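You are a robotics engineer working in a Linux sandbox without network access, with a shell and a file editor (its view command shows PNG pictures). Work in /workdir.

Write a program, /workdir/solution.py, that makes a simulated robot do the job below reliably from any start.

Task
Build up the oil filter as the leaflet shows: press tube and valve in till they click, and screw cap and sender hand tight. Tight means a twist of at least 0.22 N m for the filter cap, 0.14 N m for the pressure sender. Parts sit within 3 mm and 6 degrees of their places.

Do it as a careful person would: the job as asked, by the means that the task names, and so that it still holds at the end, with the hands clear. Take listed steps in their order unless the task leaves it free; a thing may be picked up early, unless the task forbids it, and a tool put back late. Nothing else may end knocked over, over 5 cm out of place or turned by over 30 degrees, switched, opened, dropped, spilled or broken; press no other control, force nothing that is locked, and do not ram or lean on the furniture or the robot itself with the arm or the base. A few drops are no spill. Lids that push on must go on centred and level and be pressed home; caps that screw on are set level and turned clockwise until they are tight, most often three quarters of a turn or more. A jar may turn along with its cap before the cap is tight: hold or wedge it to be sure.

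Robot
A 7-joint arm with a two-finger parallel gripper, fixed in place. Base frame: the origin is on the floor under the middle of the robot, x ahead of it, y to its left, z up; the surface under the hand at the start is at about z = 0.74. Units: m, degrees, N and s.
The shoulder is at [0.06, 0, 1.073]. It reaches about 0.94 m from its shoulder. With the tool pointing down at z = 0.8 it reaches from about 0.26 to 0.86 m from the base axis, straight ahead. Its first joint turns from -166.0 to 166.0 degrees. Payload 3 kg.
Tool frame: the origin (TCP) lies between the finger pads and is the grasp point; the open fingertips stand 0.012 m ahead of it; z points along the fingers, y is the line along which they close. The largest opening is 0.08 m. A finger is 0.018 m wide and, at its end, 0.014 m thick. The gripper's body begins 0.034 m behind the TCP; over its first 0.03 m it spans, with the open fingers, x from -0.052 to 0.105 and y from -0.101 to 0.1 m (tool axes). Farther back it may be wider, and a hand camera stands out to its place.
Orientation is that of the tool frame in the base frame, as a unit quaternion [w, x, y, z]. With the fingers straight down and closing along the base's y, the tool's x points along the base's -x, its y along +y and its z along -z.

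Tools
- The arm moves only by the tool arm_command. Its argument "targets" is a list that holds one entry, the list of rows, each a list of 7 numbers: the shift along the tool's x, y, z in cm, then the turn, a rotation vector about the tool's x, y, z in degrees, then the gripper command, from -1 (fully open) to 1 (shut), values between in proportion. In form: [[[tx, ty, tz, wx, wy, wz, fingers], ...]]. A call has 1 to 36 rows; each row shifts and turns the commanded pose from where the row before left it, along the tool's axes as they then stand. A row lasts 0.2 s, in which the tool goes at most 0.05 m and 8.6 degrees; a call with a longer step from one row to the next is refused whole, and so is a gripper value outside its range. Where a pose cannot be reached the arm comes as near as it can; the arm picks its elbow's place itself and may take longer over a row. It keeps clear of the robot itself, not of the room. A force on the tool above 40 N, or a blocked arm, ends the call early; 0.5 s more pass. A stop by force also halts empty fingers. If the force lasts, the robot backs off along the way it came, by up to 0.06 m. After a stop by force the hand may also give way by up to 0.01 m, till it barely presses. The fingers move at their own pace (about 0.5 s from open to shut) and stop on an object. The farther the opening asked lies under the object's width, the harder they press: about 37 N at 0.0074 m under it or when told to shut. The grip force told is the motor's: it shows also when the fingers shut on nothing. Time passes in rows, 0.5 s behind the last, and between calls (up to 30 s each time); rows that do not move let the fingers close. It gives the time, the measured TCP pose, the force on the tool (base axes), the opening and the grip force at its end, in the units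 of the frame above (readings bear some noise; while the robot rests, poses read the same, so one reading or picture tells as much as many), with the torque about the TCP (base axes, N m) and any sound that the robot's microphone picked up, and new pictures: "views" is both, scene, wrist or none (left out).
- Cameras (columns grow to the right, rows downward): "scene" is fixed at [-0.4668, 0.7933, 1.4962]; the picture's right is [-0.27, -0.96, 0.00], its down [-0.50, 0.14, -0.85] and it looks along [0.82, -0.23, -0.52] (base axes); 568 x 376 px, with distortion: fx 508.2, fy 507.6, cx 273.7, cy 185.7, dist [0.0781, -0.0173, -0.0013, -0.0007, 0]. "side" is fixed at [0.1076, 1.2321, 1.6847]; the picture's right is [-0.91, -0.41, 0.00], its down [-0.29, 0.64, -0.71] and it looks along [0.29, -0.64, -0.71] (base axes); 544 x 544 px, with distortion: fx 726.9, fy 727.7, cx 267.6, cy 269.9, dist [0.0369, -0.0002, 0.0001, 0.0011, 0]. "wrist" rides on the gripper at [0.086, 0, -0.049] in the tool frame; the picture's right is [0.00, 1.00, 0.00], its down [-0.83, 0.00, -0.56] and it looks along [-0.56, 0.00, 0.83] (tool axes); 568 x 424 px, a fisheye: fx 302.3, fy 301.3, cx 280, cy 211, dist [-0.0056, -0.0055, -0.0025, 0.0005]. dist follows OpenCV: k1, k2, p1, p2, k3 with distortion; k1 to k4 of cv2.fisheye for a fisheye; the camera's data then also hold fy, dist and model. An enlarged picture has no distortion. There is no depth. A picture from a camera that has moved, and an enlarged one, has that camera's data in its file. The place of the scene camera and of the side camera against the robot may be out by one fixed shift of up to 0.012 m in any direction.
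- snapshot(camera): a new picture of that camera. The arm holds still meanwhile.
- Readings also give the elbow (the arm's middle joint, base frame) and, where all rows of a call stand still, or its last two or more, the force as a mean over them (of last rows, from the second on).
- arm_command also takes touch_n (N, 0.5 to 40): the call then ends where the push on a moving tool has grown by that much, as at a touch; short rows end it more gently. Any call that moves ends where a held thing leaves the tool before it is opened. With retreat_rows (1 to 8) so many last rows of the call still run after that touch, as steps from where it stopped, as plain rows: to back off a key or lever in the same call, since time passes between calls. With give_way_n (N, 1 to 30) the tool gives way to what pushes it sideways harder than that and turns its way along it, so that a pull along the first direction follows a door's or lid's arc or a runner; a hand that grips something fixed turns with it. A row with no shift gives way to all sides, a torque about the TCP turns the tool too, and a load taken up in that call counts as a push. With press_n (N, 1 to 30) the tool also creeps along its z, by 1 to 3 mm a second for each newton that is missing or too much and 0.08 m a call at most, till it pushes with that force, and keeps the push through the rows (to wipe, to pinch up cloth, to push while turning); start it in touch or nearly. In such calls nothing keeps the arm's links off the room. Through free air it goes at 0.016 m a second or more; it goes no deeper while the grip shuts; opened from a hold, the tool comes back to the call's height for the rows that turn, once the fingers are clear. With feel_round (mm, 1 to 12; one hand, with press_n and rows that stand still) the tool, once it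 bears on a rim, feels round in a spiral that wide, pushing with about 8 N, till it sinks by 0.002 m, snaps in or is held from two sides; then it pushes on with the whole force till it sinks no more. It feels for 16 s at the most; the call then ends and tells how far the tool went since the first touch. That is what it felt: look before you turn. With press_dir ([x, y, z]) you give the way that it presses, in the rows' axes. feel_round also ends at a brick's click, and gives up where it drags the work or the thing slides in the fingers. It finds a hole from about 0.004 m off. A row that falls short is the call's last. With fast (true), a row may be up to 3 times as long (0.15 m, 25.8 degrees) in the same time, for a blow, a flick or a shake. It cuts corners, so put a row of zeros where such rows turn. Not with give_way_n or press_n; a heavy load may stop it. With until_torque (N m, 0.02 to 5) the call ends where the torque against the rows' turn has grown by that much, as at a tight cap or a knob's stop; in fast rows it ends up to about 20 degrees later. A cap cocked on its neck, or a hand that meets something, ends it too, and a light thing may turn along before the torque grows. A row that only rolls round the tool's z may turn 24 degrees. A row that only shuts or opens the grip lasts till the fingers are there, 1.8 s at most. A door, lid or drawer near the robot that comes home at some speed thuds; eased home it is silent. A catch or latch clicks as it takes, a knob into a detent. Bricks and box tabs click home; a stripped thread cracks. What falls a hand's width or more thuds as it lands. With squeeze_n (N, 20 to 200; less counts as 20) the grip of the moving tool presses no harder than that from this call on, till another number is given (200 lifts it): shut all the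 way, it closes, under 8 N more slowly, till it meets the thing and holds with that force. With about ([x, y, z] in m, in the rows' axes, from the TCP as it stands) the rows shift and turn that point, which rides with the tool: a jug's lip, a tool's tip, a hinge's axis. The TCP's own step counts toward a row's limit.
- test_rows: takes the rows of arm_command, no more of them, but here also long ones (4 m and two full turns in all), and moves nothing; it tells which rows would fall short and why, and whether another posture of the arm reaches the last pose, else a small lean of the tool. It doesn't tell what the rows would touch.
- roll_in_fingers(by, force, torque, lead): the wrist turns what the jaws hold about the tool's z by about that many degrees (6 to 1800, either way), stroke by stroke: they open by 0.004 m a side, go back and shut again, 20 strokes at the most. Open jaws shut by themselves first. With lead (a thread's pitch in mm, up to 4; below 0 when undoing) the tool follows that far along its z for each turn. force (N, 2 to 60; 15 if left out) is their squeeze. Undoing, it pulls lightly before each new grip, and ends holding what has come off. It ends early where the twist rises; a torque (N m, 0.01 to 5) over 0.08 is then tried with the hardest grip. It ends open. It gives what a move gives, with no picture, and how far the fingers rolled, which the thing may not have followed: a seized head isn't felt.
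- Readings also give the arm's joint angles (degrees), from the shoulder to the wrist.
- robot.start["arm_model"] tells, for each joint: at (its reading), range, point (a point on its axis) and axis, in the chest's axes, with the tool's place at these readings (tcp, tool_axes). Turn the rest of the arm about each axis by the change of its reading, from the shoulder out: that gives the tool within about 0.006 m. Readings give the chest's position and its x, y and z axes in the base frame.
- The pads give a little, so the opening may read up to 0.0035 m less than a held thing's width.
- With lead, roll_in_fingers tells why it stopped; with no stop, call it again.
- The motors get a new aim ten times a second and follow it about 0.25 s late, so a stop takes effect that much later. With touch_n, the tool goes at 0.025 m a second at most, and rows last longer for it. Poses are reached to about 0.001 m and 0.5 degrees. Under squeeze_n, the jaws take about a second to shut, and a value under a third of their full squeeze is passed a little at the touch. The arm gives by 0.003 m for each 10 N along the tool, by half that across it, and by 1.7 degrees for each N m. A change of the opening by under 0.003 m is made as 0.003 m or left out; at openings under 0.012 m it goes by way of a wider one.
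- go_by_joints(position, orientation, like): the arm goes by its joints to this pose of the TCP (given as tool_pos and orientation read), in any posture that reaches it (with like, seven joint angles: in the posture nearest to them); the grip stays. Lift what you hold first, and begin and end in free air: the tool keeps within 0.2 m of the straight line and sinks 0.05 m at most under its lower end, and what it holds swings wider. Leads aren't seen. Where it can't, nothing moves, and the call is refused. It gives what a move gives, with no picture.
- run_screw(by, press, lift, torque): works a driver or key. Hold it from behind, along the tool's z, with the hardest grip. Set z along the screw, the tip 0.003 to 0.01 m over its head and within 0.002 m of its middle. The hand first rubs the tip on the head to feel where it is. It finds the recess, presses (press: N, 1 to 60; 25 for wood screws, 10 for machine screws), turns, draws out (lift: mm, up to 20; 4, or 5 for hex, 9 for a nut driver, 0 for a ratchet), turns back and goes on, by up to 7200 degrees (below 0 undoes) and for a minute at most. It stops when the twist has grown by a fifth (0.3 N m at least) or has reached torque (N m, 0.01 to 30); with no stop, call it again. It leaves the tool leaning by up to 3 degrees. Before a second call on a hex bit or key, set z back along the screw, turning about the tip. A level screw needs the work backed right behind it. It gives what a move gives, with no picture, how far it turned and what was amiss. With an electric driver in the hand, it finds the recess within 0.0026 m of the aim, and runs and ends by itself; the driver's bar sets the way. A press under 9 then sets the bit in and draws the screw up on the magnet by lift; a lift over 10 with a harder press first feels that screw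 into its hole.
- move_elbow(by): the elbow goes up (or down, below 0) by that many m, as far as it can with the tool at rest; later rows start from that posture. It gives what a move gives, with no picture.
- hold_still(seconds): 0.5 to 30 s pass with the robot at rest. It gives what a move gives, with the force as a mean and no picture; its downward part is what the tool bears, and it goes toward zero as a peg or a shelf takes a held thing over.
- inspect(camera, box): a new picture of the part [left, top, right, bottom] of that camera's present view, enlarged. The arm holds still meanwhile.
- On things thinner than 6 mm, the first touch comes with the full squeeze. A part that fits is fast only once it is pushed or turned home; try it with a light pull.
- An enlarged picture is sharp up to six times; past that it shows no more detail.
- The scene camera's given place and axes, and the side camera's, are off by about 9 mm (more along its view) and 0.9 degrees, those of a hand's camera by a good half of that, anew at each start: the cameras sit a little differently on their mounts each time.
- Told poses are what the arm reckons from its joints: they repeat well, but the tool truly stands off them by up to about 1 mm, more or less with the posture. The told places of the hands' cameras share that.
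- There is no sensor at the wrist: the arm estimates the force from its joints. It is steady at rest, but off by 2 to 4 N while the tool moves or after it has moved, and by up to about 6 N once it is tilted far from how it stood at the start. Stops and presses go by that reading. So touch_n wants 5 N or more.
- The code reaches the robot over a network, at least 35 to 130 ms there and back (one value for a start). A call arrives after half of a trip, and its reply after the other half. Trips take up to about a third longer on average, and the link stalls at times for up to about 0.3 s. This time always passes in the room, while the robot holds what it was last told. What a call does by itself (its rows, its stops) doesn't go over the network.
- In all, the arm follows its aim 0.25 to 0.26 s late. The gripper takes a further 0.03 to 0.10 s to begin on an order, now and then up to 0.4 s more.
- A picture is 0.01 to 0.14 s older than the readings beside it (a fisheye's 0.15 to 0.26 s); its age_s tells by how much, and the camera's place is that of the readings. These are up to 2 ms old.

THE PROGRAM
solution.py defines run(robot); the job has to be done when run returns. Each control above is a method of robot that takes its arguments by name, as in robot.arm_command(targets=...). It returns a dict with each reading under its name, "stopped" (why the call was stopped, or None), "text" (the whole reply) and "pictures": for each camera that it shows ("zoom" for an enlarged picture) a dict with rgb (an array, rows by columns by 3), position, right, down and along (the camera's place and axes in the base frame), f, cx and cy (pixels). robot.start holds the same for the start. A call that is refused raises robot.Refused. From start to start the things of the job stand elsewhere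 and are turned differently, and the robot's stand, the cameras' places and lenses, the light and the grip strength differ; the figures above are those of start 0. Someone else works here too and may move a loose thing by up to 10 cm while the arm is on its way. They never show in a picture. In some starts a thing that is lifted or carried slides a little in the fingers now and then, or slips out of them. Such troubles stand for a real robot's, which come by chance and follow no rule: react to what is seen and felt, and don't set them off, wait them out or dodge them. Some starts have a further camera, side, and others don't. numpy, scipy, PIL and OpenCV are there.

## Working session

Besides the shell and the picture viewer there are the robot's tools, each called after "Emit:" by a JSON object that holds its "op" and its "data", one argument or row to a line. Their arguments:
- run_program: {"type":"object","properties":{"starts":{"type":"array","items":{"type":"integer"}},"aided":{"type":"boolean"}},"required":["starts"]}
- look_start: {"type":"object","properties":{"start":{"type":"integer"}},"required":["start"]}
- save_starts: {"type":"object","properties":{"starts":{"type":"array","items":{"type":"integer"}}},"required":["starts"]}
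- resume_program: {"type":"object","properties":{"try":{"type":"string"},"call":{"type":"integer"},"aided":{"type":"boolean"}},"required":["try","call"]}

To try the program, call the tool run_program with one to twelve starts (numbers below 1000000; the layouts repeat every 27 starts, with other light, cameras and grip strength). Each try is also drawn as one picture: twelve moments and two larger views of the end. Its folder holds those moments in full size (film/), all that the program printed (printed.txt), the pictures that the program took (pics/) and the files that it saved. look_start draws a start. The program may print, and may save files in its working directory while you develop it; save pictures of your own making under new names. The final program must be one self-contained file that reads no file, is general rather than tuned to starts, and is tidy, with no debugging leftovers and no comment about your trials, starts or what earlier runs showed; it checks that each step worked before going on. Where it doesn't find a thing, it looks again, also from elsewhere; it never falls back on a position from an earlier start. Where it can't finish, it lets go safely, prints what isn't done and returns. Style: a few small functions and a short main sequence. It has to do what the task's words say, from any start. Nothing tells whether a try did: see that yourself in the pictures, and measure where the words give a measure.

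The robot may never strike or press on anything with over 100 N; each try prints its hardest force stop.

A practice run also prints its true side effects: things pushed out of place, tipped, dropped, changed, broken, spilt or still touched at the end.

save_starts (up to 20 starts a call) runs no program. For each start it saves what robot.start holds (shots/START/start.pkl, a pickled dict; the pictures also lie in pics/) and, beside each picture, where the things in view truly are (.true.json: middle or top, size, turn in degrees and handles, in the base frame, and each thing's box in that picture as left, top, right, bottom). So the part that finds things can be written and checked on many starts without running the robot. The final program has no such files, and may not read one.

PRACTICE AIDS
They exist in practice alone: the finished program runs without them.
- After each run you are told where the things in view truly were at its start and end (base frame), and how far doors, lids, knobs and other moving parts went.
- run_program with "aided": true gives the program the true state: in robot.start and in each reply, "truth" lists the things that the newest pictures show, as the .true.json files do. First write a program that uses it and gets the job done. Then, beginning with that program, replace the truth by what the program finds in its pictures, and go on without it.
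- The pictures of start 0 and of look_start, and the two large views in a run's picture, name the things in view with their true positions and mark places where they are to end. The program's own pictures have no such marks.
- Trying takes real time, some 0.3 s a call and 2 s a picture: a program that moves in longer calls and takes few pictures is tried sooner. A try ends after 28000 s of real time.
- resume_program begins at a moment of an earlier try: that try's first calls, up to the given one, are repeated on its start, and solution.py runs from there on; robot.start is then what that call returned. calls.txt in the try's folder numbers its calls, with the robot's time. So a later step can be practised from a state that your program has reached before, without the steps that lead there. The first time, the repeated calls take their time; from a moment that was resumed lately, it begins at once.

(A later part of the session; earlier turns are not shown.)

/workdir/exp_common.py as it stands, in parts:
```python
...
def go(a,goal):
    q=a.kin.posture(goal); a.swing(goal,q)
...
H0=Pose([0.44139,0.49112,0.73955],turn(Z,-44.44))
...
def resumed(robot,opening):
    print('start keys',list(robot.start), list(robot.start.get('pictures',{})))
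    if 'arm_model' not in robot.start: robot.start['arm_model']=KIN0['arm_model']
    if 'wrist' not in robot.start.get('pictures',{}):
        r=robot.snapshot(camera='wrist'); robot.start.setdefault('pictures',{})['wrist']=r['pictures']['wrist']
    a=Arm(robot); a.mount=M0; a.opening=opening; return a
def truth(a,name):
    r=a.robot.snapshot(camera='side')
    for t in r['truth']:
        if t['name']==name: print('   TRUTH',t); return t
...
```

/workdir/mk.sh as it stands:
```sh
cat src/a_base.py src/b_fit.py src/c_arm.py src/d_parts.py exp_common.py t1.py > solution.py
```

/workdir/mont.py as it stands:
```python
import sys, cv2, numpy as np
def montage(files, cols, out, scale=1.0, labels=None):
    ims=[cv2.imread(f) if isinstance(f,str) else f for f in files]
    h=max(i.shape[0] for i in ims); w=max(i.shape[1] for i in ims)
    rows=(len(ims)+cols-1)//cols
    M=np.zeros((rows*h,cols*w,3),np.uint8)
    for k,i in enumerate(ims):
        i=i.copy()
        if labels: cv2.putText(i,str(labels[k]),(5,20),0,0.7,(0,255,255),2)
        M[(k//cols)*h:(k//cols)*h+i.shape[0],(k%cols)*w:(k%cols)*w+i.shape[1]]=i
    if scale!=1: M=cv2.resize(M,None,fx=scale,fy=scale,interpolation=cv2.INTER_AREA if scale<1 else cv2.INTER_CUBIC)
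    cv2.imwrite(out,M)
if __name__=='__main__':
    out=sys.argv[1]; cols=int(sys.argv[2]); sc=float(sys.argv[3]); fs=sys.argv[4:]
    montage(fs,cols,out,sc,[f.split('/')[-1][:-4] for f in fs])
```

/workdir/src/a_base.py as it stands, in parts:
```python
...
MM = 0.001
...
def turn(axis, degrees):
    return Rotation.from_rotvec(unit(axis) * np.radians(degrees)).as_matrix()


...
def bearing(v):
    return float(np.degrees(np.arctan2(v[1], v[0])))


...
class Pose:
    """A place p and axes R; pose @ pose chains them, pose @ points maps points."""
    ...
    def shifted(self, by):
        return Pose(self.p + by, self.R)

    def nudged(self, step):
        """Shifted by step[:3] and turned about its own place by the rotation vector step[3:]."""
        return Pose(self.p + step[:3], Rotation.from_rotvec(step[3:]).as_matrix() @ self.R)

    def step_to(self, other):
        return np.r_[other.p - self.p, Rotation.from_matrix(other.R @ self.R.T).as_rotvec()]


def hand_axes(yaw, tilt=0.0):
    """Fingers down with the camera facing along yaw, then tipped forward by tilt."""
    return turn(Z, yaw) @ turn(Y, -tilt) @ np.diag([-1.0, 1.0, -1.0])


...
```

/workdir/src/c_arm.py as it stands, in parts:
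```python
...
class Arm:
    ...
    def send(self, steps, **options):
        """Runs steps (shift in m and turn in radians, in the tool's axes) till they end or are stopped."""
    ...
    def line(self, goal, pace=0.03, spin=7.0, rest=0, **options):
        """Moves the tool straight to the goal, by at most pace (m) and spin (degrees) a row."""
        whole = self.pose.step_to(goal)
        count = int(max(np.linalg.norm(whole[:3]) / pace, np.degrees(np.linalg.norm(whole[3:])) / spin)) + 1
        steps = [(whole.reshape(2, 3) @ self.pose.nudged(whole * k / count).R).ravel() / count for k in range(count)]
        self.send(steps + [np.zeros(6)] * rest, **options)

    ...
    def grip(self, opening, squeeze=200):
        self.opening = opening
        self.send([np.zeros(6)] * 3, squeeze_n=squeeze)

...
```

```bash
cd /workdir && cat src/b_fit.py
```

```text
# ---------------------------------------------------------------- shapes

class Round:
    """A cone or cylinder about an upright axis; sizes in mm. rims names the edges worth seeking."""

    def __init__(self, z0, z1, r0, r1=None, bore=0.0, at=(0, 0), rims="01sb"):
        self.z0, self.z1, self.r0, self.bore = z0 * MM, z1 * MM, r0 * MM, bore * MM
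        self.r1 = self.r0 if r1 is None else r1 * MM
        self.at, self.rims = np.array([*at, 0]) * MM, rims

    def distance(self, P):
        """About how far the points lie outside (below 0: inside)."""
        r, z = np.hypot(P[..., 0] - self.at[0], P[..., 1] - self.at[1]), P[..., 2]
        side = r - np.interp(z, [self.z0, self.z1], [self.r0, self.r1])
        if self.bore:
            side = np.maximum(side, self.bore - r)
        return outside(side, np.maximum(self.z0 - z, z - self.z1))

    def outline(self):
        return np.vstack([circle(self.at + z * Z, r)[0] for r, z in ((self.r0, self.z0), (self.r1, self.z1))])

    def edges(self, eye):
        circles = {"0": (self.r0, self.z0), "1": (self.r1, self.z1), "b": (self.bore, self.z1)}
        found = [circle(self.at + z * Z, r) for key, (r, z) in circles.items() if key in self.rims and r]
        to_eye = eye - self.at
        slope = (self.r1 - self.r0) / (self.z1 - self.z0)
        cosine = (self.r0 + slope * (to_eye[2] - self.z0)) / np.hypot(*to_eye[:2])
        if "s" in self.rims and abs(cosine) < 1:
            for sign in (-1, 1):
                out = heading(bearing(to_eye) + sign * np.degrees(np.arccos(cosine)))
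                found.append(line(self.at + self.z0 * Z + self.r0 * out, self.at + self.z1 * Z + self.r1 * out))
        return found


class Prism:
    """An upright prism on a convex outline that runs anticlockwise; sizes in mm."""

    def __init__(self, z0, z1, outline, rims="01s"):
        self.z0, self.z1, self.rims = z0 * MM, z1 * MM, rims
        self.corners = np.c_[np.array(outline) * MM, np.zeros(len(outline))]
        self.normals = unit(np.cross(np.roll(self.corners, -1, 0) - self.corners, Z))

    def distance(self, P):
        side = (P @ self.normals.T - (self.corners * self.normals).sum(1)).max(-1)
        return outside(side, np.maximum(self.z0 - P[..., 2], P[..., 2] - self.z1))

    def outline(self):
        return np.vstack([self.corners + self.z0 * Z, self.corners + self.z1 * Z])

    def edges(self, eye):
        found = []
        for a, b in zip(self.corners, np.roll(self.corners, -1, 0)):
            ends = {"0": (a + self.z0 * Z, b + self.z0 * Z), "1": (a + self.z1 * Z, b + self.z1 * Z),
                    "s": (a + self.z0 * Z, a + self.z1 * Z)}
            found += [line(*ends[key]) for key in self.rims]
        return found


def outside(side, end):
    return np.hypot(np.maximum(side, 0), np.maximum(end, 0)) + np.minimum(np.maximum(side, end), 0)


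def block(x0, x1, y0, y1, z0, z1, rims=""):
    return Prism(z0, z1, [(x0, y0), (x1, y0), (x1, y1), (x0, y1)], rims)


def hexagon(z0, z1, across_flats, rims="01s"):
    return Prism(z0, z1, [heading(60 * k)[:2] * across_flats / np.sqrt(3) for k in range(6)], rims)


def circle(centre, radius):
    """Points round a level circle, and its directions there."""
    a = np.linspace(0, 2 * np.pi, int(np.clip(radius / MM * 4, 24, 90)), endpoint=False)
    out = np.c_[np.cos(a), np.sin(a), 0 * a]
    return centre + radius * out, np.cross(Z, out)


def line(a, b):
    count = int(np.clip(np.linalg.norm(b - a) / (1.5 * MM), 1, 40))
    share = (np.arange(count)[:, None] + 0.5) / count
    return a + share * (b - a), np.tile(unit(b - a), (count, 1))


def distance_to(shape, P):
    return np.min([piece.distance(P) for piece in shape], axis=0)


def hidden(shape, P, eye, reach=0.1):
    """Which points the shape hides from the eye (all in the shape's frame)."""
    steps = np.r_[0.8, 1.5, np.arange(2.5, reach / MM, 1.5)] * MM
    rays = P[:, None] + unit(eye - P)[:, None] * steps[:, None]
    return (distance_to(shape, rays) < -0.1 * MM).any(1)


# ---------------------------------------------------------------- pictures

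CAMERA = Pose([0.086, 0, -0.049], frame(np.array([-0.5617, 0, 0.8273]), Y))


class View:
    """A picture of the hand's camera with the pose and opening of the hand that took it."""

    def __init__(self, picture, tool_pos, width):
        self.lens, self.rgb, self.width = picture, picture["rgb"], width
        axes = np.column_stack([picture[key] for key in ("right", "down", "along")])
        self.tool = Pose(tool_pos, Rotation.from_matrix(axes).as_matrix() @ CAMERA.R.T)
        self.soft = cv2.GaussianBlur(np.log(self.rgb.astype(np.float32) + 25), (0, 0), 0.9)

    def pixels(self, P, mount):
        return lens_pixels(self.lens, (self.tool @ mount).inv @ P)

    def contrast(self, spots, normals, reach):
        """How sharply the colour changes at each pixel along the normals, from -reach to reach."""
        along = np.arange(-reach - 1, reach + 2)[None, :, None] * normals[:, None]
        total = 0
        for side in (-1.5, 0, 1.5):
            grid = (spots[:, None] + along + side * normals[:, None, ::-1] * [1, -1]).astype(np.float32)
            total = total + cv2.remap(self.soft, grid[..., 0], grid[..., 1], cv2.INTER_LINEAR,
                                      borderMode=cv2.BORDER_REPLICATE)
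        return np.linalg.norm(total[:, 2:] - total[:, :-2], axis=2) / 6


def lens_pixels(lens, P):
    """Where points, given in the camera's frame, show in its picture."""
    flat = P[..., :2] / np.maximum(P[..., 2:], 1e-3)
    if lens.get("model") == "fisheye":
        r = np.linalg.norm(P[..., :2], axis=-1, keepdims=True) + 1e-9
        angle = np.arctan2(r, P[..., 2:])
        flat = P[..., :2] / r * angle * np.polyval([*lens["dist"][::-1], 1], angle ** 2)
    return flat * [lens["f"], lens.get("fy", lens["f"])] + [lens["cx"], lens["cy"]]


def fingers(width):
    """The fingers as blocks in the tool's frame."""
    half = width / 2 / MM
    return [block(-9, 9, *sorted([side * (half + a), side * (half + b)]), z0, z1)
            for side in (-1, 1) for a, b, z0, z1 in ((0, 14, -8, 12), (3, 20, -17, -8), (8, 28, -36, -17))]


def visible_edges(shape, pose, view, mount, others=()):
    """Points on the shape's edges that the view shows, and their directions, in the shape's frame."""
    eye = (view.tool @ mount).p
    found = [edge for piece in shape for edge in piece.edges(pose.inv @ eye)]
    P, T = (np.vstack(column) for column in zip(*found))
    spots = view.pixels(pose @ P, mount)
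    keep = ((spots > 4) & (spots < np.array(view.rgb.shape[1::-1]) - 5)).all(1)
    for blocker, place in ((shape, pose), (fingers(view.width), view.tool), *others):
        keep[keep] = ~hidden(blocker, place.inv @ (pose @ P[keep]), place.inv @ eye)
    return P[keep], T[keep]


def align(scene, views, size, spread, prior=None):
    """Moves a model's edges onto those of the pictures.

    scene(x) gives the shape, its pose and the camera's mount for `size` parameters x, which are 0
    at the first guess and of the order of 1 at the most. spread (m) is how far the edges may be off.
    Returns x and the share of the edges that were found.
    """
    x, score = np.zeros(size), 0.0
    for blur in np.geomspace(1, 0.08, 6):
        shape, pose, mount = scene(x)
        tracks = [Track(scene, x, view, spread * blur) for view in views]
        tracks = [track for track in tracks if len(track.slopes)]
        if not tracks:
            return x, 0.0
        step = np.zeros(size)
        for _ in range(6):
            A, b = np.eye(size) * 0.5, -0.5 * x
            for track in tracks:
                aim, weight = track.pull(step)
                A = A + track.slopes.T @ (track.slopes * weight[:, None])
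                b = b + track.slopes.T @ (aim * weight)
            step = np.linalg.solve(A, b)
        x = x + step
        score = np.concatenate([track.found(step) for track in tracks]).mean()
    return x, score


class Track:
    """The contrast across a model's edges in one view, and how the edges move with the parameters."""

    def __init__(self, scene, x, view, spread):
        shape, pose, mount = scene(x)
        P, T = visible_edges(shape, pose, view, mount)
        self.slopes = np.zeros((len(P), len(x)))
        if not len(P):
            return
        self.spots = view.pixels(pose @ P, mount)
        normals = unit(view.pixels(pose @ (P + 1e-4 * T), mount) - self.spots)[:, ::-1] * [1, -1]
        for k, dx in enumerate(np.eye(len(x)) * 1e-3):
            _, moved, remounted = scene(x + dx)
            self.slopes[:, k] = ((view.pixels(moved @ P, remounted) - self.spots) * normals).sum(1) * 1e3
        self.sigma = max(1.0, spread * view.lens["f"] / np.linalg.norm((view.tool @ mount).p - pose.p))
        reach = int(3 * self.sigma + 3)
        self.offsets = np.arange(-reach, reach + 1)
        contrast = view.contrast(self.spots, normals, reach)
        peaks = ndimage.maximum_filter1d(contrast, 5, axis=1)
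        self.strength = (contrast / (peaks + 1e-6)) ** 6 * peaks ** 2 / (peaks ** 2 + 0.04 ** 2)

    def pull(self, step):
        """Where each edge point is drawn to (pixels), and how firmly."""
        near = self.strength * np.exp(-0.5 * ((self.offsets - (self.slopes @ step)[:, None]) / self.sigma) ** 2)
        total = near.sum(1) + 1e-9
        return near @ self.offsets / total, total / (total + 0.5) / self.sigma ** 2

    def found(self, step):
        near = np.abs(self.offsets - (self.slopes @ step)[:, None]) < 1.6
        return (self.strength * near).max(1) > 0.3
```

```bash
cd /workdir && cat src/c_arm.py src/d_parts.py exp_common.py dev.py
```

```text
# ---------------------------------------------------------------- the arm

OPEN = 0.08


class Arm:
    def __init__(self, robot):
        self.robot, self.kin = robot, Kinematics(robot.start)
        self.mount, self.opening = CAMERA, OPEN
        self.lens = robot.start["pictures"]["wrist"]
        self.note(robot.start)

    def note(self, reply):
        w, x, y, z = reply["orientation"]
        self.pose = Pose(reply["tool_pos"], Rotation.from_quat([x, y, z, w]).as_matrix())
        self.q, self.width = np.radians(reply["joint angles"]), reply["width"]
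        self.force, self.torque = np.array(reply["force"]), np.array(reply["wrist_torque"])
        self.stopped, self.text = reply["stopped"], reply["text"]

    def send(self, steps, **options):
        """Runs steps (shift in m and turn in radians, in the tool's axes) till they end or are stopped."""
        fingers_at = float(np.clip(1 - 2 * self.opening / OPEN, -1, 1))
        rows = [[*(step * np.r_[[100] * 3, [180 / np.pi] * 3]).tolist(), fingers_at] for step in steps]
        for i in range(0, len(rows), 36):
            self.note(self.robot.arm_command(targets=[rows[i:i + 36]], **options))
            if self.stopped:
                break

    def line(self, goal, pace=0.03, spin=7.0, rest=0, **options):
        """Moves the tool straight to the goal, by at most pace (m) and spin (degrees) a row."""
        whole = self.pose.step_to(goal)
        count = int(max(np.linalg.norm(whole[:3]) / pace, np.degrees(np.linalg.norm(whole[3:])) / spin)) + 1
        steps = [(whole.reshape(2, 3) @ self.pose.nudged(whole * k / count).R).ravel() / count for k in range(count)]
        self.send(steps + [np.zeros(6)] * rest, **options)

    def shift(self, by, pace=0.03, **options):
        self.line(self.pose.shifted(by), pace, **options)

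    def swing(self, goal, q):
        """Moves by the joints to the goal, in the posture q."""
        x, y, z, w = Rotation.from_matrix(goal.R).as_quat().tolist()
        self.note(self.robot.go_by_joints(position=goal.p.tolist(), orientation=[w, x, y, z],
                                          like=np.degrees(q).tolist()))

    def grip(self, opening, squeeze=200):
        self.opening = opening
        self.send([np.zeros(6)] * 3, squeeze_n=squeeze)

    def look(self, at=None, radius=None):
        """A picture of the hand's camera: all that it sees, or enlarged round a point."""
        if at is None:
            return View(self.robot.snapshot(camera="wrist")["pictures"]["wrist"], self.pose.p, self.width)
        seen = (self.pose @ self.mount).inv @ at
        middle = lens_pixels(self.lens, seen)
        half = self.lens["f"] * np.arctan2(radius, np.linalg.norm(seen))
        size = np.array(self.lens["rgb"].shape[1::-1])
        box = np.r_[np.clip(middle - half, 0, size - 20), np.clip(middle + half, 20, size)]
        reply = self.robot.inspect(camera="wrist", box=box.round().astype(int).tolist())
        return View(reply["pictures"]["zoom"], self.pose.p, self.width)


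# ---------------------------------------------------------------- the things of the job (mm)

def lattice(low, high, step):
    return np.stack(np.meshgrid(*[np.arange(a, b, step) for a, b in zip(low, high)], indexing="ij"), -1)


def skin(shape, step=0.004):
    """Points on the shape's surface."""
    outline = np.vstack([piece.outline() for piece in shape])
    P = lattice(outline.min(0) - step / 2, outline.max(0) + step, step).reshape(-1, 3)
    P = P[np.abs(distance_to(shape, P)) < 0.6 * step]
    for _ in range(2):
        slope = np.column_stack([distance_to(shape, P + e) - distance_to(shape, P - e) for e in np.eye(3) * 1e-4])
        P = P - unit(slope + 1e-12) * distance_to(shape, P)[:, None]
    return np.vstack([P, outline])


HOUSING = [block(-61.5, 115, -54.6, 54.6, 0, 6, "1"), Round(6, 40, 38, bore=25, rims="1"),
           Round(40, 52.3, 27.3, bore=25, rims="1b"), Round(6, 34, 25, bore=6.6, rims="b"),
           Round(6, 33.7, 15, bore=5.2, at=(80, 0), rims="1b"), block(36, 68, -9, 9, 6, 27)]
BOARD = [block(-40, 118, -45, 45, 0, 16, "01s"), block(-30, 30, 16.2, 21.6, 16, 24, "1"),
         block(-30, 30, -21.6, -16.2, 16, 24, "1"), Round(15.9, 16.01, 5.3, at=(58, 0), rims="1"),
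         Round(15.9, 16.01, 4.7, at=(98, -24), rims="1")]
TUBE = [Round(0, 10, 5.5, rims="0s"), Round(10, 60, 8.9, rims="s"), Round(60, 72.5, 9, bore=4.5, rims="0s"),
        Round(72.5, 74, 9, 7.7, bore=4.5, rims="")]
ELEMENT = [Round(0, 3, 22.8, bore=10, rims="0"), Round(3, 59, 22.4, bore=10, rims="s"),
           Round(59, 62, 22.8, bore=10.5, rims="01s")]
VALVE = [Round(0, 9, 4.2, rims="s"), Round(9, 11, 11, rims="0"), Round(11, 19, 10, rims=""),
         Round(19, 21.2, 10.9, rims="01")]
CAP = [Round(0, 8.5, 33.2, bore=28, rims="01s"), Round(8.5, 66, 32.3, bore=28, rims="s"),
       Round(66, 72, 32.3, 30.5, rims=""), Round(72, 77, 30.5, 25.8, rims="1"), hexagon(77, 93, 27)]
SENDER = [Round(0, 9.2, 4.4, rims="s"), hexagon(9.2, 20.2, 24), Round(20.2, 25.2, 10.3, rims="1s"),
          Round(25.2, 42, 9.45, rims="s"), Round(42, 49, 6.45, rims="1s")]
RING = [Round(0, 4, 32, bore=28, rims="")]

HAND = [block(-19, 19, -101, 101, -45, -34), block(-24, 24, -101, 101, -60, -45), block(-32, 32, -101, 101, -105, -60),
        block(-52, -19, -15, 15, -82, -45), block(74, 114, -14, 14, -82, -41), block(30, 55, -8, 8, -105, -75),
        block(55, 80, -8, 8, -92, -60), block(-27, 27, -88, 0, -140, -108), Round(-270, -105, 48)]
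import pickle
np.set_printoptions(precision=4,suppress=True,linewidth=170)
LOG=[]
def keep(tag,v):
    LOG.append(dict(tag=tag,cam=v.lens,p=v.tool.p,w=v.width)); pickle.dump(LOG,open('log.pkl','wb')); return v
def say(a,tag):
    extra=[l for l in a.text.split('\n') if not l.startswith(('t:','tool_pos','orient','force:','wrist_t','width','grasp_f','joint','elbow','chest'))]
    t=[l for l in a.text.split('\n') if l.startswith(('t:','grasp_f'))]
    print(tag,t,'p',a.pose.p,'F',a.force,'T',a.torque,'w',a.width,'|',a.stopped,extra)
def go(a,goal):
    q=a.kin.posture(goal); a.swing(goal,q)
def side(a,P,half,cam='side'):
    c=a.robot.start['pictures'][cam] if 'pictures' in a.robot.start and cam in a.robot.start['pictures'] else SIDE[cam]
    C=Pose(c['position'],np.column_stack([c['right'],c['down'],c['along']])); s=C.inv@np.array(P)
    u,v=s[:2]/s[2]*c['f']+[c['cx'],c['cy']]; h=half*c['f']/s[2]
    a.robot.inspect(camera=cam,box=[int(u-h),int(v-h),int(u+h),int(v+h)])
SIDE={'scene':{"position": [-0.4668, 0.7933, 1.4962], "right": [-0.2709, -0.9626, 0.0], "down": [-0.5038, 0.1418, -0.8521], "along": [0.8203, -0.2308, -0.5233], "f": 508.2, "cx": 273.7, "cy": 185.7},'side':{"position": [0.1076, 1.2321, 1.6847], "right": [-0.9105, -0.4135, 0.0], "down": [-0.2924, 0.6439, -0.707], "along": [0.2924, -0.6438, -0.7072], "f": 726.9, "cx": 267.6, "cy": 269.9}}
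H0=Pose([0.44139,0.49112,0.73955],turn(Z,-44.44))
M0=CAMERA.nudged(np.array([-4.38,-3.92,1.86,-3.41,4.92,-7.43])*MM)
def viewpose(target,dist,yaw,pitch):
    R=hand_axes(yaw,55.8-pitch); c=Pose((0,0,0),R)@CAMERA
    return Pose(np.array(target)-c.z*dist-c.p,R)
KIN0={'arm_model':{'at': [77.58, -14.65, 2.47, 129.91, 0.71, 64.74, 79.66], 'range': [[-164.0, 164.0], [-99.0, 99.0], [-164.0, 164.0], [6.0, 174.0], [-164.0, 164.0], [-33.0, 179.0], [-209.0, 119.0]], 'point': [[0.06, 0.0, 0.0], [0.06, 0.0, 0.0], [0.0428, -0.078, 0.3057], [0.0565, 0.0006, 0.3266], [0.1241, 0.377, 0.2372], [0.1241, 0.377, 0.2372], [0.1398, 0.4636, 0.1302]], 'axis': [[0.0, 0.0, 1.0], [-0.9766, 0.215, 0.0], [-0.0544, -0.247, 0.9675], [-0.9847, 0.1742, -0.0109], [0.1621, 0.8896, -0.427], [-0.9838, 0.1794, 0.0004], [-0.0004, -0.0003, -1.0]], 'tcp': [0.1398, 0.4636, 0.0302], 'tool_axes': [[-1.0, -0.0001, 0.0004], [-0.0001, 1.0, -0.0003], [-0.0004, -0.0003, -1.0]]},'chest position':[-0.0002, 0.0001, 1.0729]}
def resumed(robot,opening):
    print('start keys',list(robot.start), list(robot.start.get('pictures',{})))
    if 'arm_model' not in robot.start: robot.start['arm_model']=KIN0['arm_model']
    if 'wrist' not in robot.start.get('pictures',{}):
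        r=robot.snapshot(camera='wrist'); robot.start.setdefault('pictures',{})['wrist']=r['pictures']['wrist']
    a=Arm(robot); a.mount=M0; a.opening=opening; return a
def truth(a,name):
    r=a.robot.snapshot(camera='side')
    for t in r['truth']:
        if t['name']==name: print('   TRUTH',t); return t
def press(a,top,R):
    a.grip(0); a.line(Pose(top+0.017*Z,R),0.01); say(a,'above')
    a.shift(-0.012*Z,0.002,touch_n=7); say(a,'touch')
    for n in (12,16,19,22,24,26,28,30):
        a.send([np.zeros(6)]*5,press_n=n); say(a,'press %d'%n)
        if 'heard' in a.text: break
    a.shift(0.04*Z,0.005); say(a,'up')
def say(a,tag):
    extra=[l.replace('mean force','mf')[:70] for l in a.text.split('\n') if not l.startswith(('t:','tool_pos','orient','force:','wrist_t','width','grasp_f','joint','elbow','chest','stopped','stops so','mean'))]
    g=[l.split(' ')[1] for l in a.text.split('\n') if l.startswith(('t:','grasp_f'))]
    print(tag,'t/g',*g,'p',a.pose.p,'F',a.force,'T',a.torque,'w',a.width,'|',(a.stopped or '')[:70],*extra)
def unload(a):
    for k in range(4):
        if a.force[2]<2.5: break
        a.shift(a.force[2]*0.0005*Z,0.003); say(a,' unload')
def pressin(a):
    for n in (10,16,19,22,24,26,28,30):
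        a.send([np.zeros(6)]*5,press_n=n); say(a,'press %d'%n)
        if 'heard' in a.text: break
    unload(a)
def need(ok):
    if not ok: raise SystemExit('stop')
import pickle,glob,json,time
for f in ('a_base','b_fit'): exec(open(f'src/{f}.py').read())
from mont import montage
np.set_printoptions(precision=2,suppress=True,linewidth=170)
def draw(view,items,mount,scale=2):
    im=cv2.resize(view.rgb[...,::-1],None,fx=scale,fy=scale,interpolation=cv2.INTER_CUBIC)
    for shape,pose in items:
        P,T=visible_edges(shape,pose,view,mount)
        for u in view.pixels(pose@P,mount):
            cv2.circle(im,tuple(int(round(c*8)) for c in (u+0.5)*scale-0.5),8,(0,0,255),-1,cv2.LINE_AA,3)
    return im
def backproject(view,uv,z,mount=CAMERA):
    c=view.tool@mount; L=view.lens
    d=c.R@np.array([(uv[0]-L['cx'])/L['f'],(uv[1]-L['cy'])/L['f'],1]); return c.p+d*(z-c.p[2])/d[2]
class DimTrack(Track):
    def __init__(self,scene,x,view,spread):
        shape,pose,mount=scene(x); eye=pose.inv@(view.tool@mount).p
        def pts(sh): return [np.vstack(c) for c in zip(*[e for p in sh for e in p.edges(eye)])]
        P,T=pts(shape); spots=view.pixels(pose@P,mount)
        keep=((spots>4)&(spots<np.array(view.rgb.shape[1::-1])-5)).all(1)
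        for b,pl in ((shape,pose),(fingers(view.width),view.tool)):
            keep[keep]=~hidden(b,pl.inv@(pose@P[keep]),pl.inv@(view.tool@mount).p)
        n0=len(P);P,T=P[keep],T[keep]; self.spots=spots[keep]; self.slopes=np.zeros((len(P),len(x)))
        if not len(P): return
        normals=unit(view.pixels(pose@(P+1e-4*T),mount)-self.spots)[:,::-1]*[1,-1]
        for k,dx in enumerate(np.eye(len(x))*1e-3):
            for sg in (1,-1):
                s2,p2,m2=scene(x+sg*dx); P2=pts(s2)[0]
                if len(P2)==n0: break
            self.slopes[:,k]=sg*((view.pixels(p2@P2[keep],m2)-self.spots)*normals).sum(1)*1e3
        self.sigma=max(1.0,spread*view.lens['f']/np.linalg.norm((view.tool@mount).p-pose.p))
        reach=int(3*self.sigma+3); self.offsets=np.arange(-reach,reach+1)
        contrast=view.contrast(self.spots,normals,reach); peaks=ndimage.maximum_filter1d(contrast,5,axis=1)
        self.strength=(contrast/(peaks+1e-6))**6*peaks**2/(peaks**2+0.04**2)
def align_dims(scene,views,n,spread):
    global Track
    old=Track; Track=DimTrack
    try: return align(scene,views,n,spread)
    finally: Track=old
def load(run,name='log.pkl'):
    D=pickle.load(open(glob.glob(f'runs/{run:03d}_*')[0]+'/'+name,'rb'))
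    return [(d['tag'],View(d['cam'],d['p'],d['w'])) for d in D]
def show(L,cols=3,sc=1,out='v/a.png'):
    montage([v.rgb[::-1,::-1,::-1].copy() for t,v in L],cols,out,sc,[t for t,v in L])
H0=Pose([0.44139,0.49112,0.73955],turn(Z,-44.44))
M0=CAMERA.nudged(np.array([-4.38,-3.92,1.86,-3.41,4.92,-7.43])*MM)
```

```bash
cd /workdir && cat mont.py k3.py k4.py summ.py t1.py; ls runs v shots/0 shots/0/pics; cat shots/0/pics/*scene.true.json | head -80
```

```text
import sys, cv2, numpy as np
def montage(files, cols, out, scale=1.0, labels=None):
    ims=[cv2.imread(f) if isinstance(f,str) else f for f in files]
    h=max(i.shape[0] for i in ims); w=max(i.shape[1] for i in ims)
    rows=(len(ims)+cols-1)//cols
    M=np.zeros((rows*h,cols*w,3),np.uint8)
    for k,i in enumerate(ims):
        i=i.copy()
        if labels: cv2.putText(i,str(labels[k]),(5,20),0,0.7,(0,255,255),2)
        M[(k//cols)*h:(k//cols)*h+i.shape[0],(k%cols)*w:(k%cols)*w+i.shape[1]]=i
    if scale!=1: M=cv2.resize(M,None,fx=scale,fy=scale,interpolation=cv2.INTER_AREA if scale<1 else cv2.INTER_CUBIC)
    cv2.imwrite(out,M)
if __name__=='__main__':
    out=sys.argv[1]; cols=int(sys.argv[2]); sc=float(sys.argv[3]); fs=sys.argv[4:]
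    montage(fs,cols,out,sc,[f.split('/')[-1][:-4] for f in fs])
exec(open('dev.py').read()); exec(open('src/d_parts.py').read())
KIN0=eval([l for l in open('exp_common.py') if l.startswith('KIN0')][0][5:]); kin=Kinematics(KIN0)
t=time.time(); SK={n:skin(s) for n,s in dict(h=HOUSING,b=BOARD,t=TUBE,e=ELEMENT,v=VALVE,c=CAP,s=SENDER,r=RING).items()}; print(time.time()-t,{n:len(v) for n,v in SK.items()})
def low(shape,pose): return (pose@np.vstack([p.outline() for p in shape]))[:,2].min()-0.7396
def clear(pose,w,cloud):
    sh=HAND+fingers(w); return min(distance_to(sh,pose.inv@cloud).min(),low(sh,pose))
def armlow(q):
    _,p,_=kin.chain(q); return p[5][2]-0.07-0.7396
B=Pose([0.56526,0.36321,0.7396],turn(Z,47.8))
ax=unit([-0.08,-1,-0.01]); C=Pose([0.36912,0.72117,0.7733],frame(ax,Z))
asm=np.vstack([H0@SK['h'],B@SK['b'],H0.shifted(0.036*Z)@SK['e'],H0.shifted(0.091*Z)@SK['v']])
CS=H0.shifted(0.046*Z)
print('cap')
for h,tau,off in ((65,45,0),(55,60,5),(45,75,7),(45,90,6),(45,-75,7),(45,-90,6),(65,-45,0),(55,-60,5)):
    G=Pose(h*MM*Z,hand_axes(0,tau)); G=G.shifted(-off*MM*X*np.sign(tau))
    spin=0 if tau<0 else 180
    P=C@Pose(R=turn(Z,spin))@G; q=kin.posture(P)
    print(h,tau,'pick z',P.z,'clear %.1f self %.1f'%(clear(P,0.08,asm)*1e3,distance_to(HAND,P.inv@(C@SK['c'])).min()*1e3),None if q is None else (round(kin.margin(q)),np.degrees(q).round()))
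    row=[]
    for yaw in range(0,360,30):
        P=Pose(CS.p,turn(Z,yaw))@G; q=kin.posture(P)
        row.append('%d:%s'%(yaw,'-' if q is None else '%d/%d/%d'%(kin.margin(q),clear(P,0.08,asm)*1e3,armlow(q)*1e3)))
    print('    ',*row)
asm=np.vstack([asm,CS@SK['c']])
ax=unit([-0.02,-0.99,-0.11]); S=Pose([0.63541,0.26357,0.75382],frame(ax,Z)); SS=Pose(H0@np.array([0.08,0,0.026]))
print('sender')
for h,tau,off in ((38,45,3),(38,35,3),(35,90,4),(35,-90,4),(35,-75,5),(35,-65,5),(35,-55,5)):
    G=Pose(h*MM*Z,hand_axes(0,tau)); G=G.shifted(-off*MM*X*np.sign(tau))
    spin=0 if tau<0 else 180
    P=S@Pose(R=turn(Z,spin))@G; q=kin.posture(P)
    print(h,tau,'pick z',P.z,'clear %.1f body %.1f'%(clear(P,0.03,asm)*1e3,low(HAND,P)*1e3),None if q is None else (round(kin.margin(q)),np.degrees(q).round()))
    row=[]
    for yaw in range(0,360,30):
        P=Pose(SS.p,turn(Z,yaw))@G; q=kin.posture(P)
        row.append('%d:%s'%(yaw,'-' if q is None else '%d/%d/%d'%(kin.margin(q),clear(P,0.03,asm)*1e3,armlow(q)*1e3)))
    print('    ',*row)
exec(open('k3.py').read().split("print('cap')")[0])
CS=H0.shifted(0.045*Z)
asm=np.vstack([asm,CS@SK['c']]); SS=Pose(H0@np.array([0.08,0,0.0245]))
hy=bearing(H0.R[:,0])
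for h,tau in ((40,0),(44,0),(38,15),(38,25),(38,30),(38,-20),(38,-30),(38,-40),(36,-50),(20,-30),(22,-45)):
    G=Pose(h*MM*Z,hand_axes(0,tau)); row=[]
    for yaw in range(-180,180,15):
        P=Pose(SS.p,turn(Z,hy+yaw))@G; q=kin.posture(P); c=clear(P,0.03,asm)*1e3
        own=distance_to(HAND,P.inv@(SS@SK['s'])).min()*1e3
        if q is not None and c>3: row.append('%d:%d/%d'%(yaw,kin.margin(q),c))
    print(h,tau,'own %d'%own,*row)
import pickle, json, glob, numpy as np
for s in range(27):
    d=pickle.load(open(f'shots/{s}/start.pkl','rb'))
    th={}
    for f in glob.glob(f'shots/{s}/pics/*.true.json'):
        for t in json.load(open(f))['things']:
            th[t['name']]=t
    print(s, d['tool_pos'], d['orientation'], d['joint angles'], d['chest position'], {c:p['rgb'].shape[:2] for c,p in d['pictures'].items()})
    for n in ['filter element','sealing ring','centre tube','bypass valve','filter cap','pressure sender']:
        t=th.pop(n,None)
        if t: print('   ',n,t['centre'],t['size'],t['yaw'],t['tilt'],t['foot_top_z'])
        else: print('   ',n,'MISSING')
    print('    others',list(th))
def run(robot):
    a=resumed(robot,0.032)
    B=H0@np.array([0.08,0,0.0319])+[0.0003,0,0]; hy=bearing(H0.R[:,0])
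    k=0; G=Pose(41*MM*Z,hand_axes(0,-35))
    P=Pose(B,turn(Z,hy+55))@G
    def st(tag): print(k,tag,'dp',((a.pose.p-P.p)*1e3).round(1),'F',a.force,'w',a.width,'hand',round(bearing(a.pose.R[:,1])-90,1),"Tz",a.torque[2],(a.stopped or '')[:40])
    go(a,P.shifted(0.12*Z)); a.line(P,0.02); st('at')
    for k in range(16):
        a.grip(0,200); st('shut')
        a.line(Pose(a.pose.p-0.00053*Z,turn(Z,-110)@a.pose.R),spin=8,rest=2); st('turn')
        if a.stopped: break
        a.grip(0.032); st('open')
        a.line(P.shifted(-min(0.0074,0.00053*(k+1))*Z),spin=8); st('back')
runs:
003_start0
004_start0
005_start0
006_start0
007_start0
008_start0
009_start0
010_start0
011_start0
012_start0
013_start0
014_start0
015_start0
016_start0
017_start0
018_start0
019_start0
020_start0
021_start0
022_start0
023_start0
024_start0
025_start0
026_start0
027_start0

shots/0:
pics
start.pkl

shots/0/pics:
000_scene.json
000_scene.png
000_scene.true.json
000_side.json
000_side.png
000_side.true.json
000_wrist.json
000_wrist.png
000_wrist.true.json

v:
a.png
b.png
{"time_s": 0.0, "things": [{"name": "filter element", "centre": [0.585, 0.54, 0.771], "size": [0.046, 0.046, 0.062], "yaw": 90.0, "tilt": 0, "foot_top_z": [0.74, 0.802], "box": [246, 190, 264, 220]}, {"name": "sealing ring", "centre": [0.565, 0.363, 0.766], "size": [0.064, 0.064, 0.004], "yaw": -43.0, "tilt": 0, "foot_top_z": [0.764, 0.768], "box": [311, 193, 336, 208]}, {"name": "centre tube", "centre": [0.615, 0.452, 0.783], "size": [0.018, 0.018, 0.074], "yaw": -43.0, "tilt": 0, "foot_top_z": [0.746, 0.82], "box": [282, 176, 288, 200]}, {"name": "bypass valve", "centre": [0.365, 0.392, 0.751], "size": [0.022, 0.022, 0.022], "yaw": -59.0, "tilt": 0, "foot_top_z": [0.74, 0.761], "box": [337, 247, 347, 258]}, {"name": "filter cap",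 "centre": [0.366, 0.674, 0.773], "size": [0.067, 0.067, 0.093], "yaw": -95.0, "tilt": 90, "foot_top_z": [0.74, 0.807], "box": [196, 253, 242, 288]}, {"name": "pressure sender", "centre": [0.635, 0.239, 0.751], "size": [0.028, 0.024, 0.049], "yaw": -2.0, "tilt": 96, "foot_top_z": [0.737, 0.766], "box": [347, 179, 365, 190]}, {"name": "slim relay", "centre": [0.159, 0.716, 0.763], "size": [0.015, 0.023, 0.038], "yaw": -45.0, "tilt": 0, "foot_top_z": [0.744, 0.782], "box": [209, 340, 225, 360]}, {"name": "cube relay", "centre": [0.122, 0.753, 0.763], "size": [0.028, 0.028, 0.038], "yaw": -45.0, "tilt": 0, "foot_top_z": [0.744, 0.782], "box": [188, 357, 212, 380]}, {"name": "cube relay", "centre": [0.199, 0.756, 0.763], "size": [0.028, 0.028, 0.038], "yaw": -45.0, "tilt": 0, "foot_top_z": [0.744, 0.782], "box": [181, 325, 203, 351]}]}
```

View /workdir/start0/pics/000_side.png

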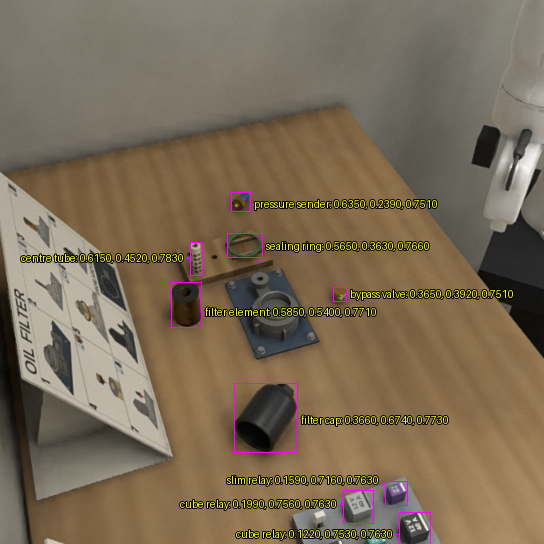

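View /workdir/start0/pics/000_wrist.png

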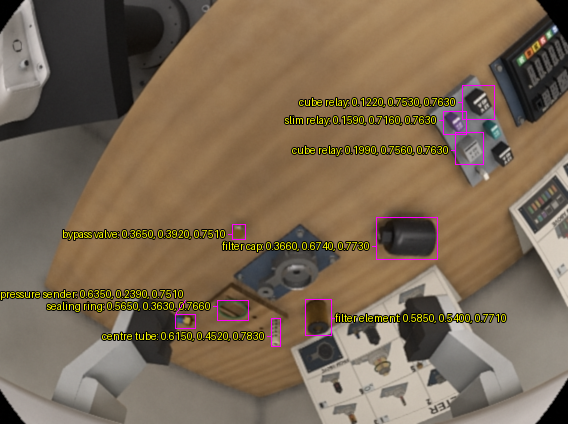

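```bash
cd /workdir && python - <<'E'
s=open('src/c_arm.py').read()
s=s.replace('''        self.note(robot.start)

    def note''','''        self.note(robot.start)
        self.aim = self.pose

    def note''')
s=s.replace('''        whole = self.pose.step_to(goal)
''','''        whole = self.aim.step_to(goal)
''').replace("self.pose.nudged(whole * k / count)","self.aim.nudged(whole * k / count)")
s=s.replace('''        self.send(steps + [np.zeros(6)] * rest, **options)
''','''        self.send(steps + [np.zeros(6)] * rest, **options)
        self.aim = self.pose if self.stopped or "press_n" in options else goal
''')
s=s.replace("self.line(self.pose.shifted(by), pace, **options)","self.line(self.aim.shifted(by), pace, **options)")
s=s.replace('''like=np.degrees(q).tolist()))
''','''like=np.degrees(q).tolist()))
        self.aim = goal
''')
open('src/c_arm.py','w').write(s)
E
cat > t1.py <<'E'
def run(robot):
    a=resumed(robot,0.032)
    B=H0@np.array([0.08,0,0.0319])+[0.0003,0,0]; hy=bearing(H0.R[:,0])
    k=0; G=Pose(41*MM*Z,hand_axes(0,-35))
    P=Pose(B,turn(Z,hy+55))@G
    def st(tag): print(k,tag,'dp',((a.pose.p-P.p)*1e3).round(1),'err',((a.pose.p-a.aim.p)*1e3).round(1),'F',a.force,'w',a.width,'hand',round(bearing(a.pose.R[:,1])-90,1),"Tz",a.torque[2],(a.stopped or '')[:60], 'heard' in a.text and a.text)
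    go(a,P.shifted(0.12*Z)); st('over'); a.line(P,0.02); st('at')
    for k in range(18):
        a.grip(0,200); st('shut')
        a.line(Pose(a.aim.p-0.00053*Z,turn(Z,-110)@a.aim.R),spin=8,rest=2,until_torque=0.4); st('turn')
        if a.stopped: break
        a.grip(0.032); st('open')
        a.line(P.shifted(-min(0.0074,0.00053*(k+1))*Z),spin=8); st('back')
        if k>11: truth(a,'pressure sender')
    truth(a,'pressure sender')
E
sh mk.sh
```

```text
(no output)
```

Emit:
{"op": "resume_program", "data": {
  "try": "023_start0",
  "call": 240,
  "aided": true
}}

```text
start 0: the program ran to its end; ended at 451 s after 59 calls; force stops 0; side effects: filter sender is still touched; picture: runs/028_start0/film.png
truly, at the start (base frame, m): filter element middle [0.585, 0.54, 0.771], turned 90.0 degrees; sealing ring middle [0.565, 0.363, 0.766], turned -43.0 degrees; centre tube middle [0.615, 0.452, 0.783], turned -43.0 degrees; bypass valve middle [0.365, 0.392, 0.751], turned -59.0 degrees; filter cap middle [0.366, 0.674, 0.773], turned -95.0 degrees; pressure sender middle [0.635, 0.239, 0.751], turned -2.0 degrees; slim relay middle [0.159, 0.716, 0.763], turned -45.0 degrees; cube relay middle [0.122, 0.753, 0.763], turned -45.0 degrees; cube relay middle [0.199, 0.756, 0.763], turned -45.0 degrees
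truly, at the end (base frame, m): sealing ring middle [0.442, 0.492, 0.782], turned -45.0 degrees; filter cap middle [0.442, 0.491, 0.831], turned -64.0 degrees; pressure sender middle [0.499, 0.435, 0.79], turned -169.0 degrees; parts board middle [0.592, 0.392, 0.752], turned -43.0 degrees; leaflet middle [0.685, 0.706, 0.873], turned -45.0 degrees; cube relay middle [0.199, 0.756, 0.763], turned -45.0 degrees; slim relay middle [0.159, 0.716, 0.763], turned -45.0 degrees; fuse puller middle [0.238, 0.795, 0.765], turned -45.0 degrees
 -0.12  False
8 turn dp [-0.4 -0.4  0. ] err [-0.4 -0.4  4.8] F [ 1.3 -2.8  1.5] w 0.0175 hand -99.9 Tz -0.03  False
8 open dp [-0.1  0.5  0. ] err [-0.1  0.5  4.8] F [ 2.4 -0.6  1.2] w 0.0316 hand -99.4 Tz -0.09  False
8 back dp [-0.1  0.3 -0.1] err [-0.1  0.3  4.7] F [ 2.6 -0.9  0.7] w 0.0316 hand 10.6 Tz -0.21  False
9 shut dp [-0.2 -0.   0.3] err [-0.2 -0.   5.1] F [ 2.4 -0.8  0.9] w 0.0178 hand 10.5 Tz -0.2  False
9 turn dp [-0.5 -0.6 -0.2] err [-0.5 -0.6  5.1] F [-0.5 -1.9  0.4] w 0.0178 hand -99.9 Tz -0.07  False
9 open dp [-0.2  0.5  0.5] err [-0.2  0.5  5.8] F [ 1.5 -0.5  0. ] w 0.0316 hand -99.4 Tz -0.09  False
9 back dp [0.2 0.1 0.2] err [0.2 0.1 5.5] F [ 2.7 -0.1  0.4] w 0.0316 hand 10.6 Tz -0.07  False
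10 shut dp [0.2 0.1 0.1] err [0.2 0.1 5.4] F [2.7 0.  0.4] w 0.0178 hand 10.5 Tz -0.06  False
10 turn dp [-0.6 -0.6 -0.3] err [-0.6 -0.6  5.6] F [ 1.8 -2.7  1.4] w 0.0178 hand -99.7 Tz -0.07  False
10 open dp [0.1 0.4 0.4] err [0.1 0.4 6.3] F [3.  0.3 1.1] w 0.0316 hand -99.5 Tz 0.09  False
10 back dp [ 0.1 -0.1  0.1] err [ 0.1 -0.1  6. ] F [ 1.3  0.5 -1.2] w 0.0316 hand 10.7 Tz -0.01  False
11 shut dp [-0.  -0.   0.1] err [-0. -0.  6.] F [ 1.3  0.9 -1.2] w 0.0175 hand 10.6 Tz 0.01  False
11 turn dp [-0.6 -0.5 -0.3] err [-0.6 -0.5  6.1] F [ 0.1 -2.5  1.5] w 0.0178 hand -99.7 Tz 0.02  False
11 open dp [-0.1  0.2  0.7] err [-0.1  0.2  7.1] F [2.4 0.2 1.3] w 0.0316 hand -99.2 Tz 0.13  False
11 back dp [ 0.5 -0.   0.3] err [ 0.5 -0.   6.7] F [2.  0.  0.9] w 0.0316 hand 10.7 Tz -0.18  False
12 shut dp [ 0.5 -0.   0.2] err [ 0.5 -0.   6.6] F [ 1.8 -0.3  0.8] w 0.0175 hand 10.5 Tz -0.17  False
12 turn dp [-0.6 -0.7 -0.2] err [-0.6 -0.7  6.7] F [ 0.1 -1.3  1.6] w 0.0178 hand -99.2 Tz 0.03  False
12 open dp [-0.3 -0.1  0.2] err [-0.3 -0.1  7.1] F [1.6 1.2 1.5] w 0.0316 hand -99.4 Tz 0.01  False
12 back dp [ 0.2 -0.   0.2] err [ 0.2 -0.   7.1] F [ 2.2 -0.2  1. ] w 0.0316 hand 10.7 Tz -0.16  False
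   TRUTH {'name': 'pressure sender', 'centre': [0.499, 0.435, 0.79], 'size': [0.028, 0.024, 0.049], 'yaw': -157.0, 'tilt': 0, 'foot_top_z': [0.765, 0.814]}
13 shut dp [ 0.1 -0.   0.1] err [ 0.1 -0.   7. ] F [ 2.2 -0.5  1.6] w 0.0178 hand 10.6 Tz -0.18  False
13 turn dp [-0.6 -0.  -0.3] err [0. 0. 0.] F [2.5 0.7 0.2] w 0.0178 hand -46.5 Tz 0.09 stopped in row 8: the torque grew by the amount asked; the c False
   TRUTH {'name': 'pressure sender', 'centre': [0.499, 0.435, 0.79], 'size': [0.028, 0.024, 0.049], 'yaw': -169.0, 'tilt': 0, 'foot_top_z': [0.765, 0.814]}
```

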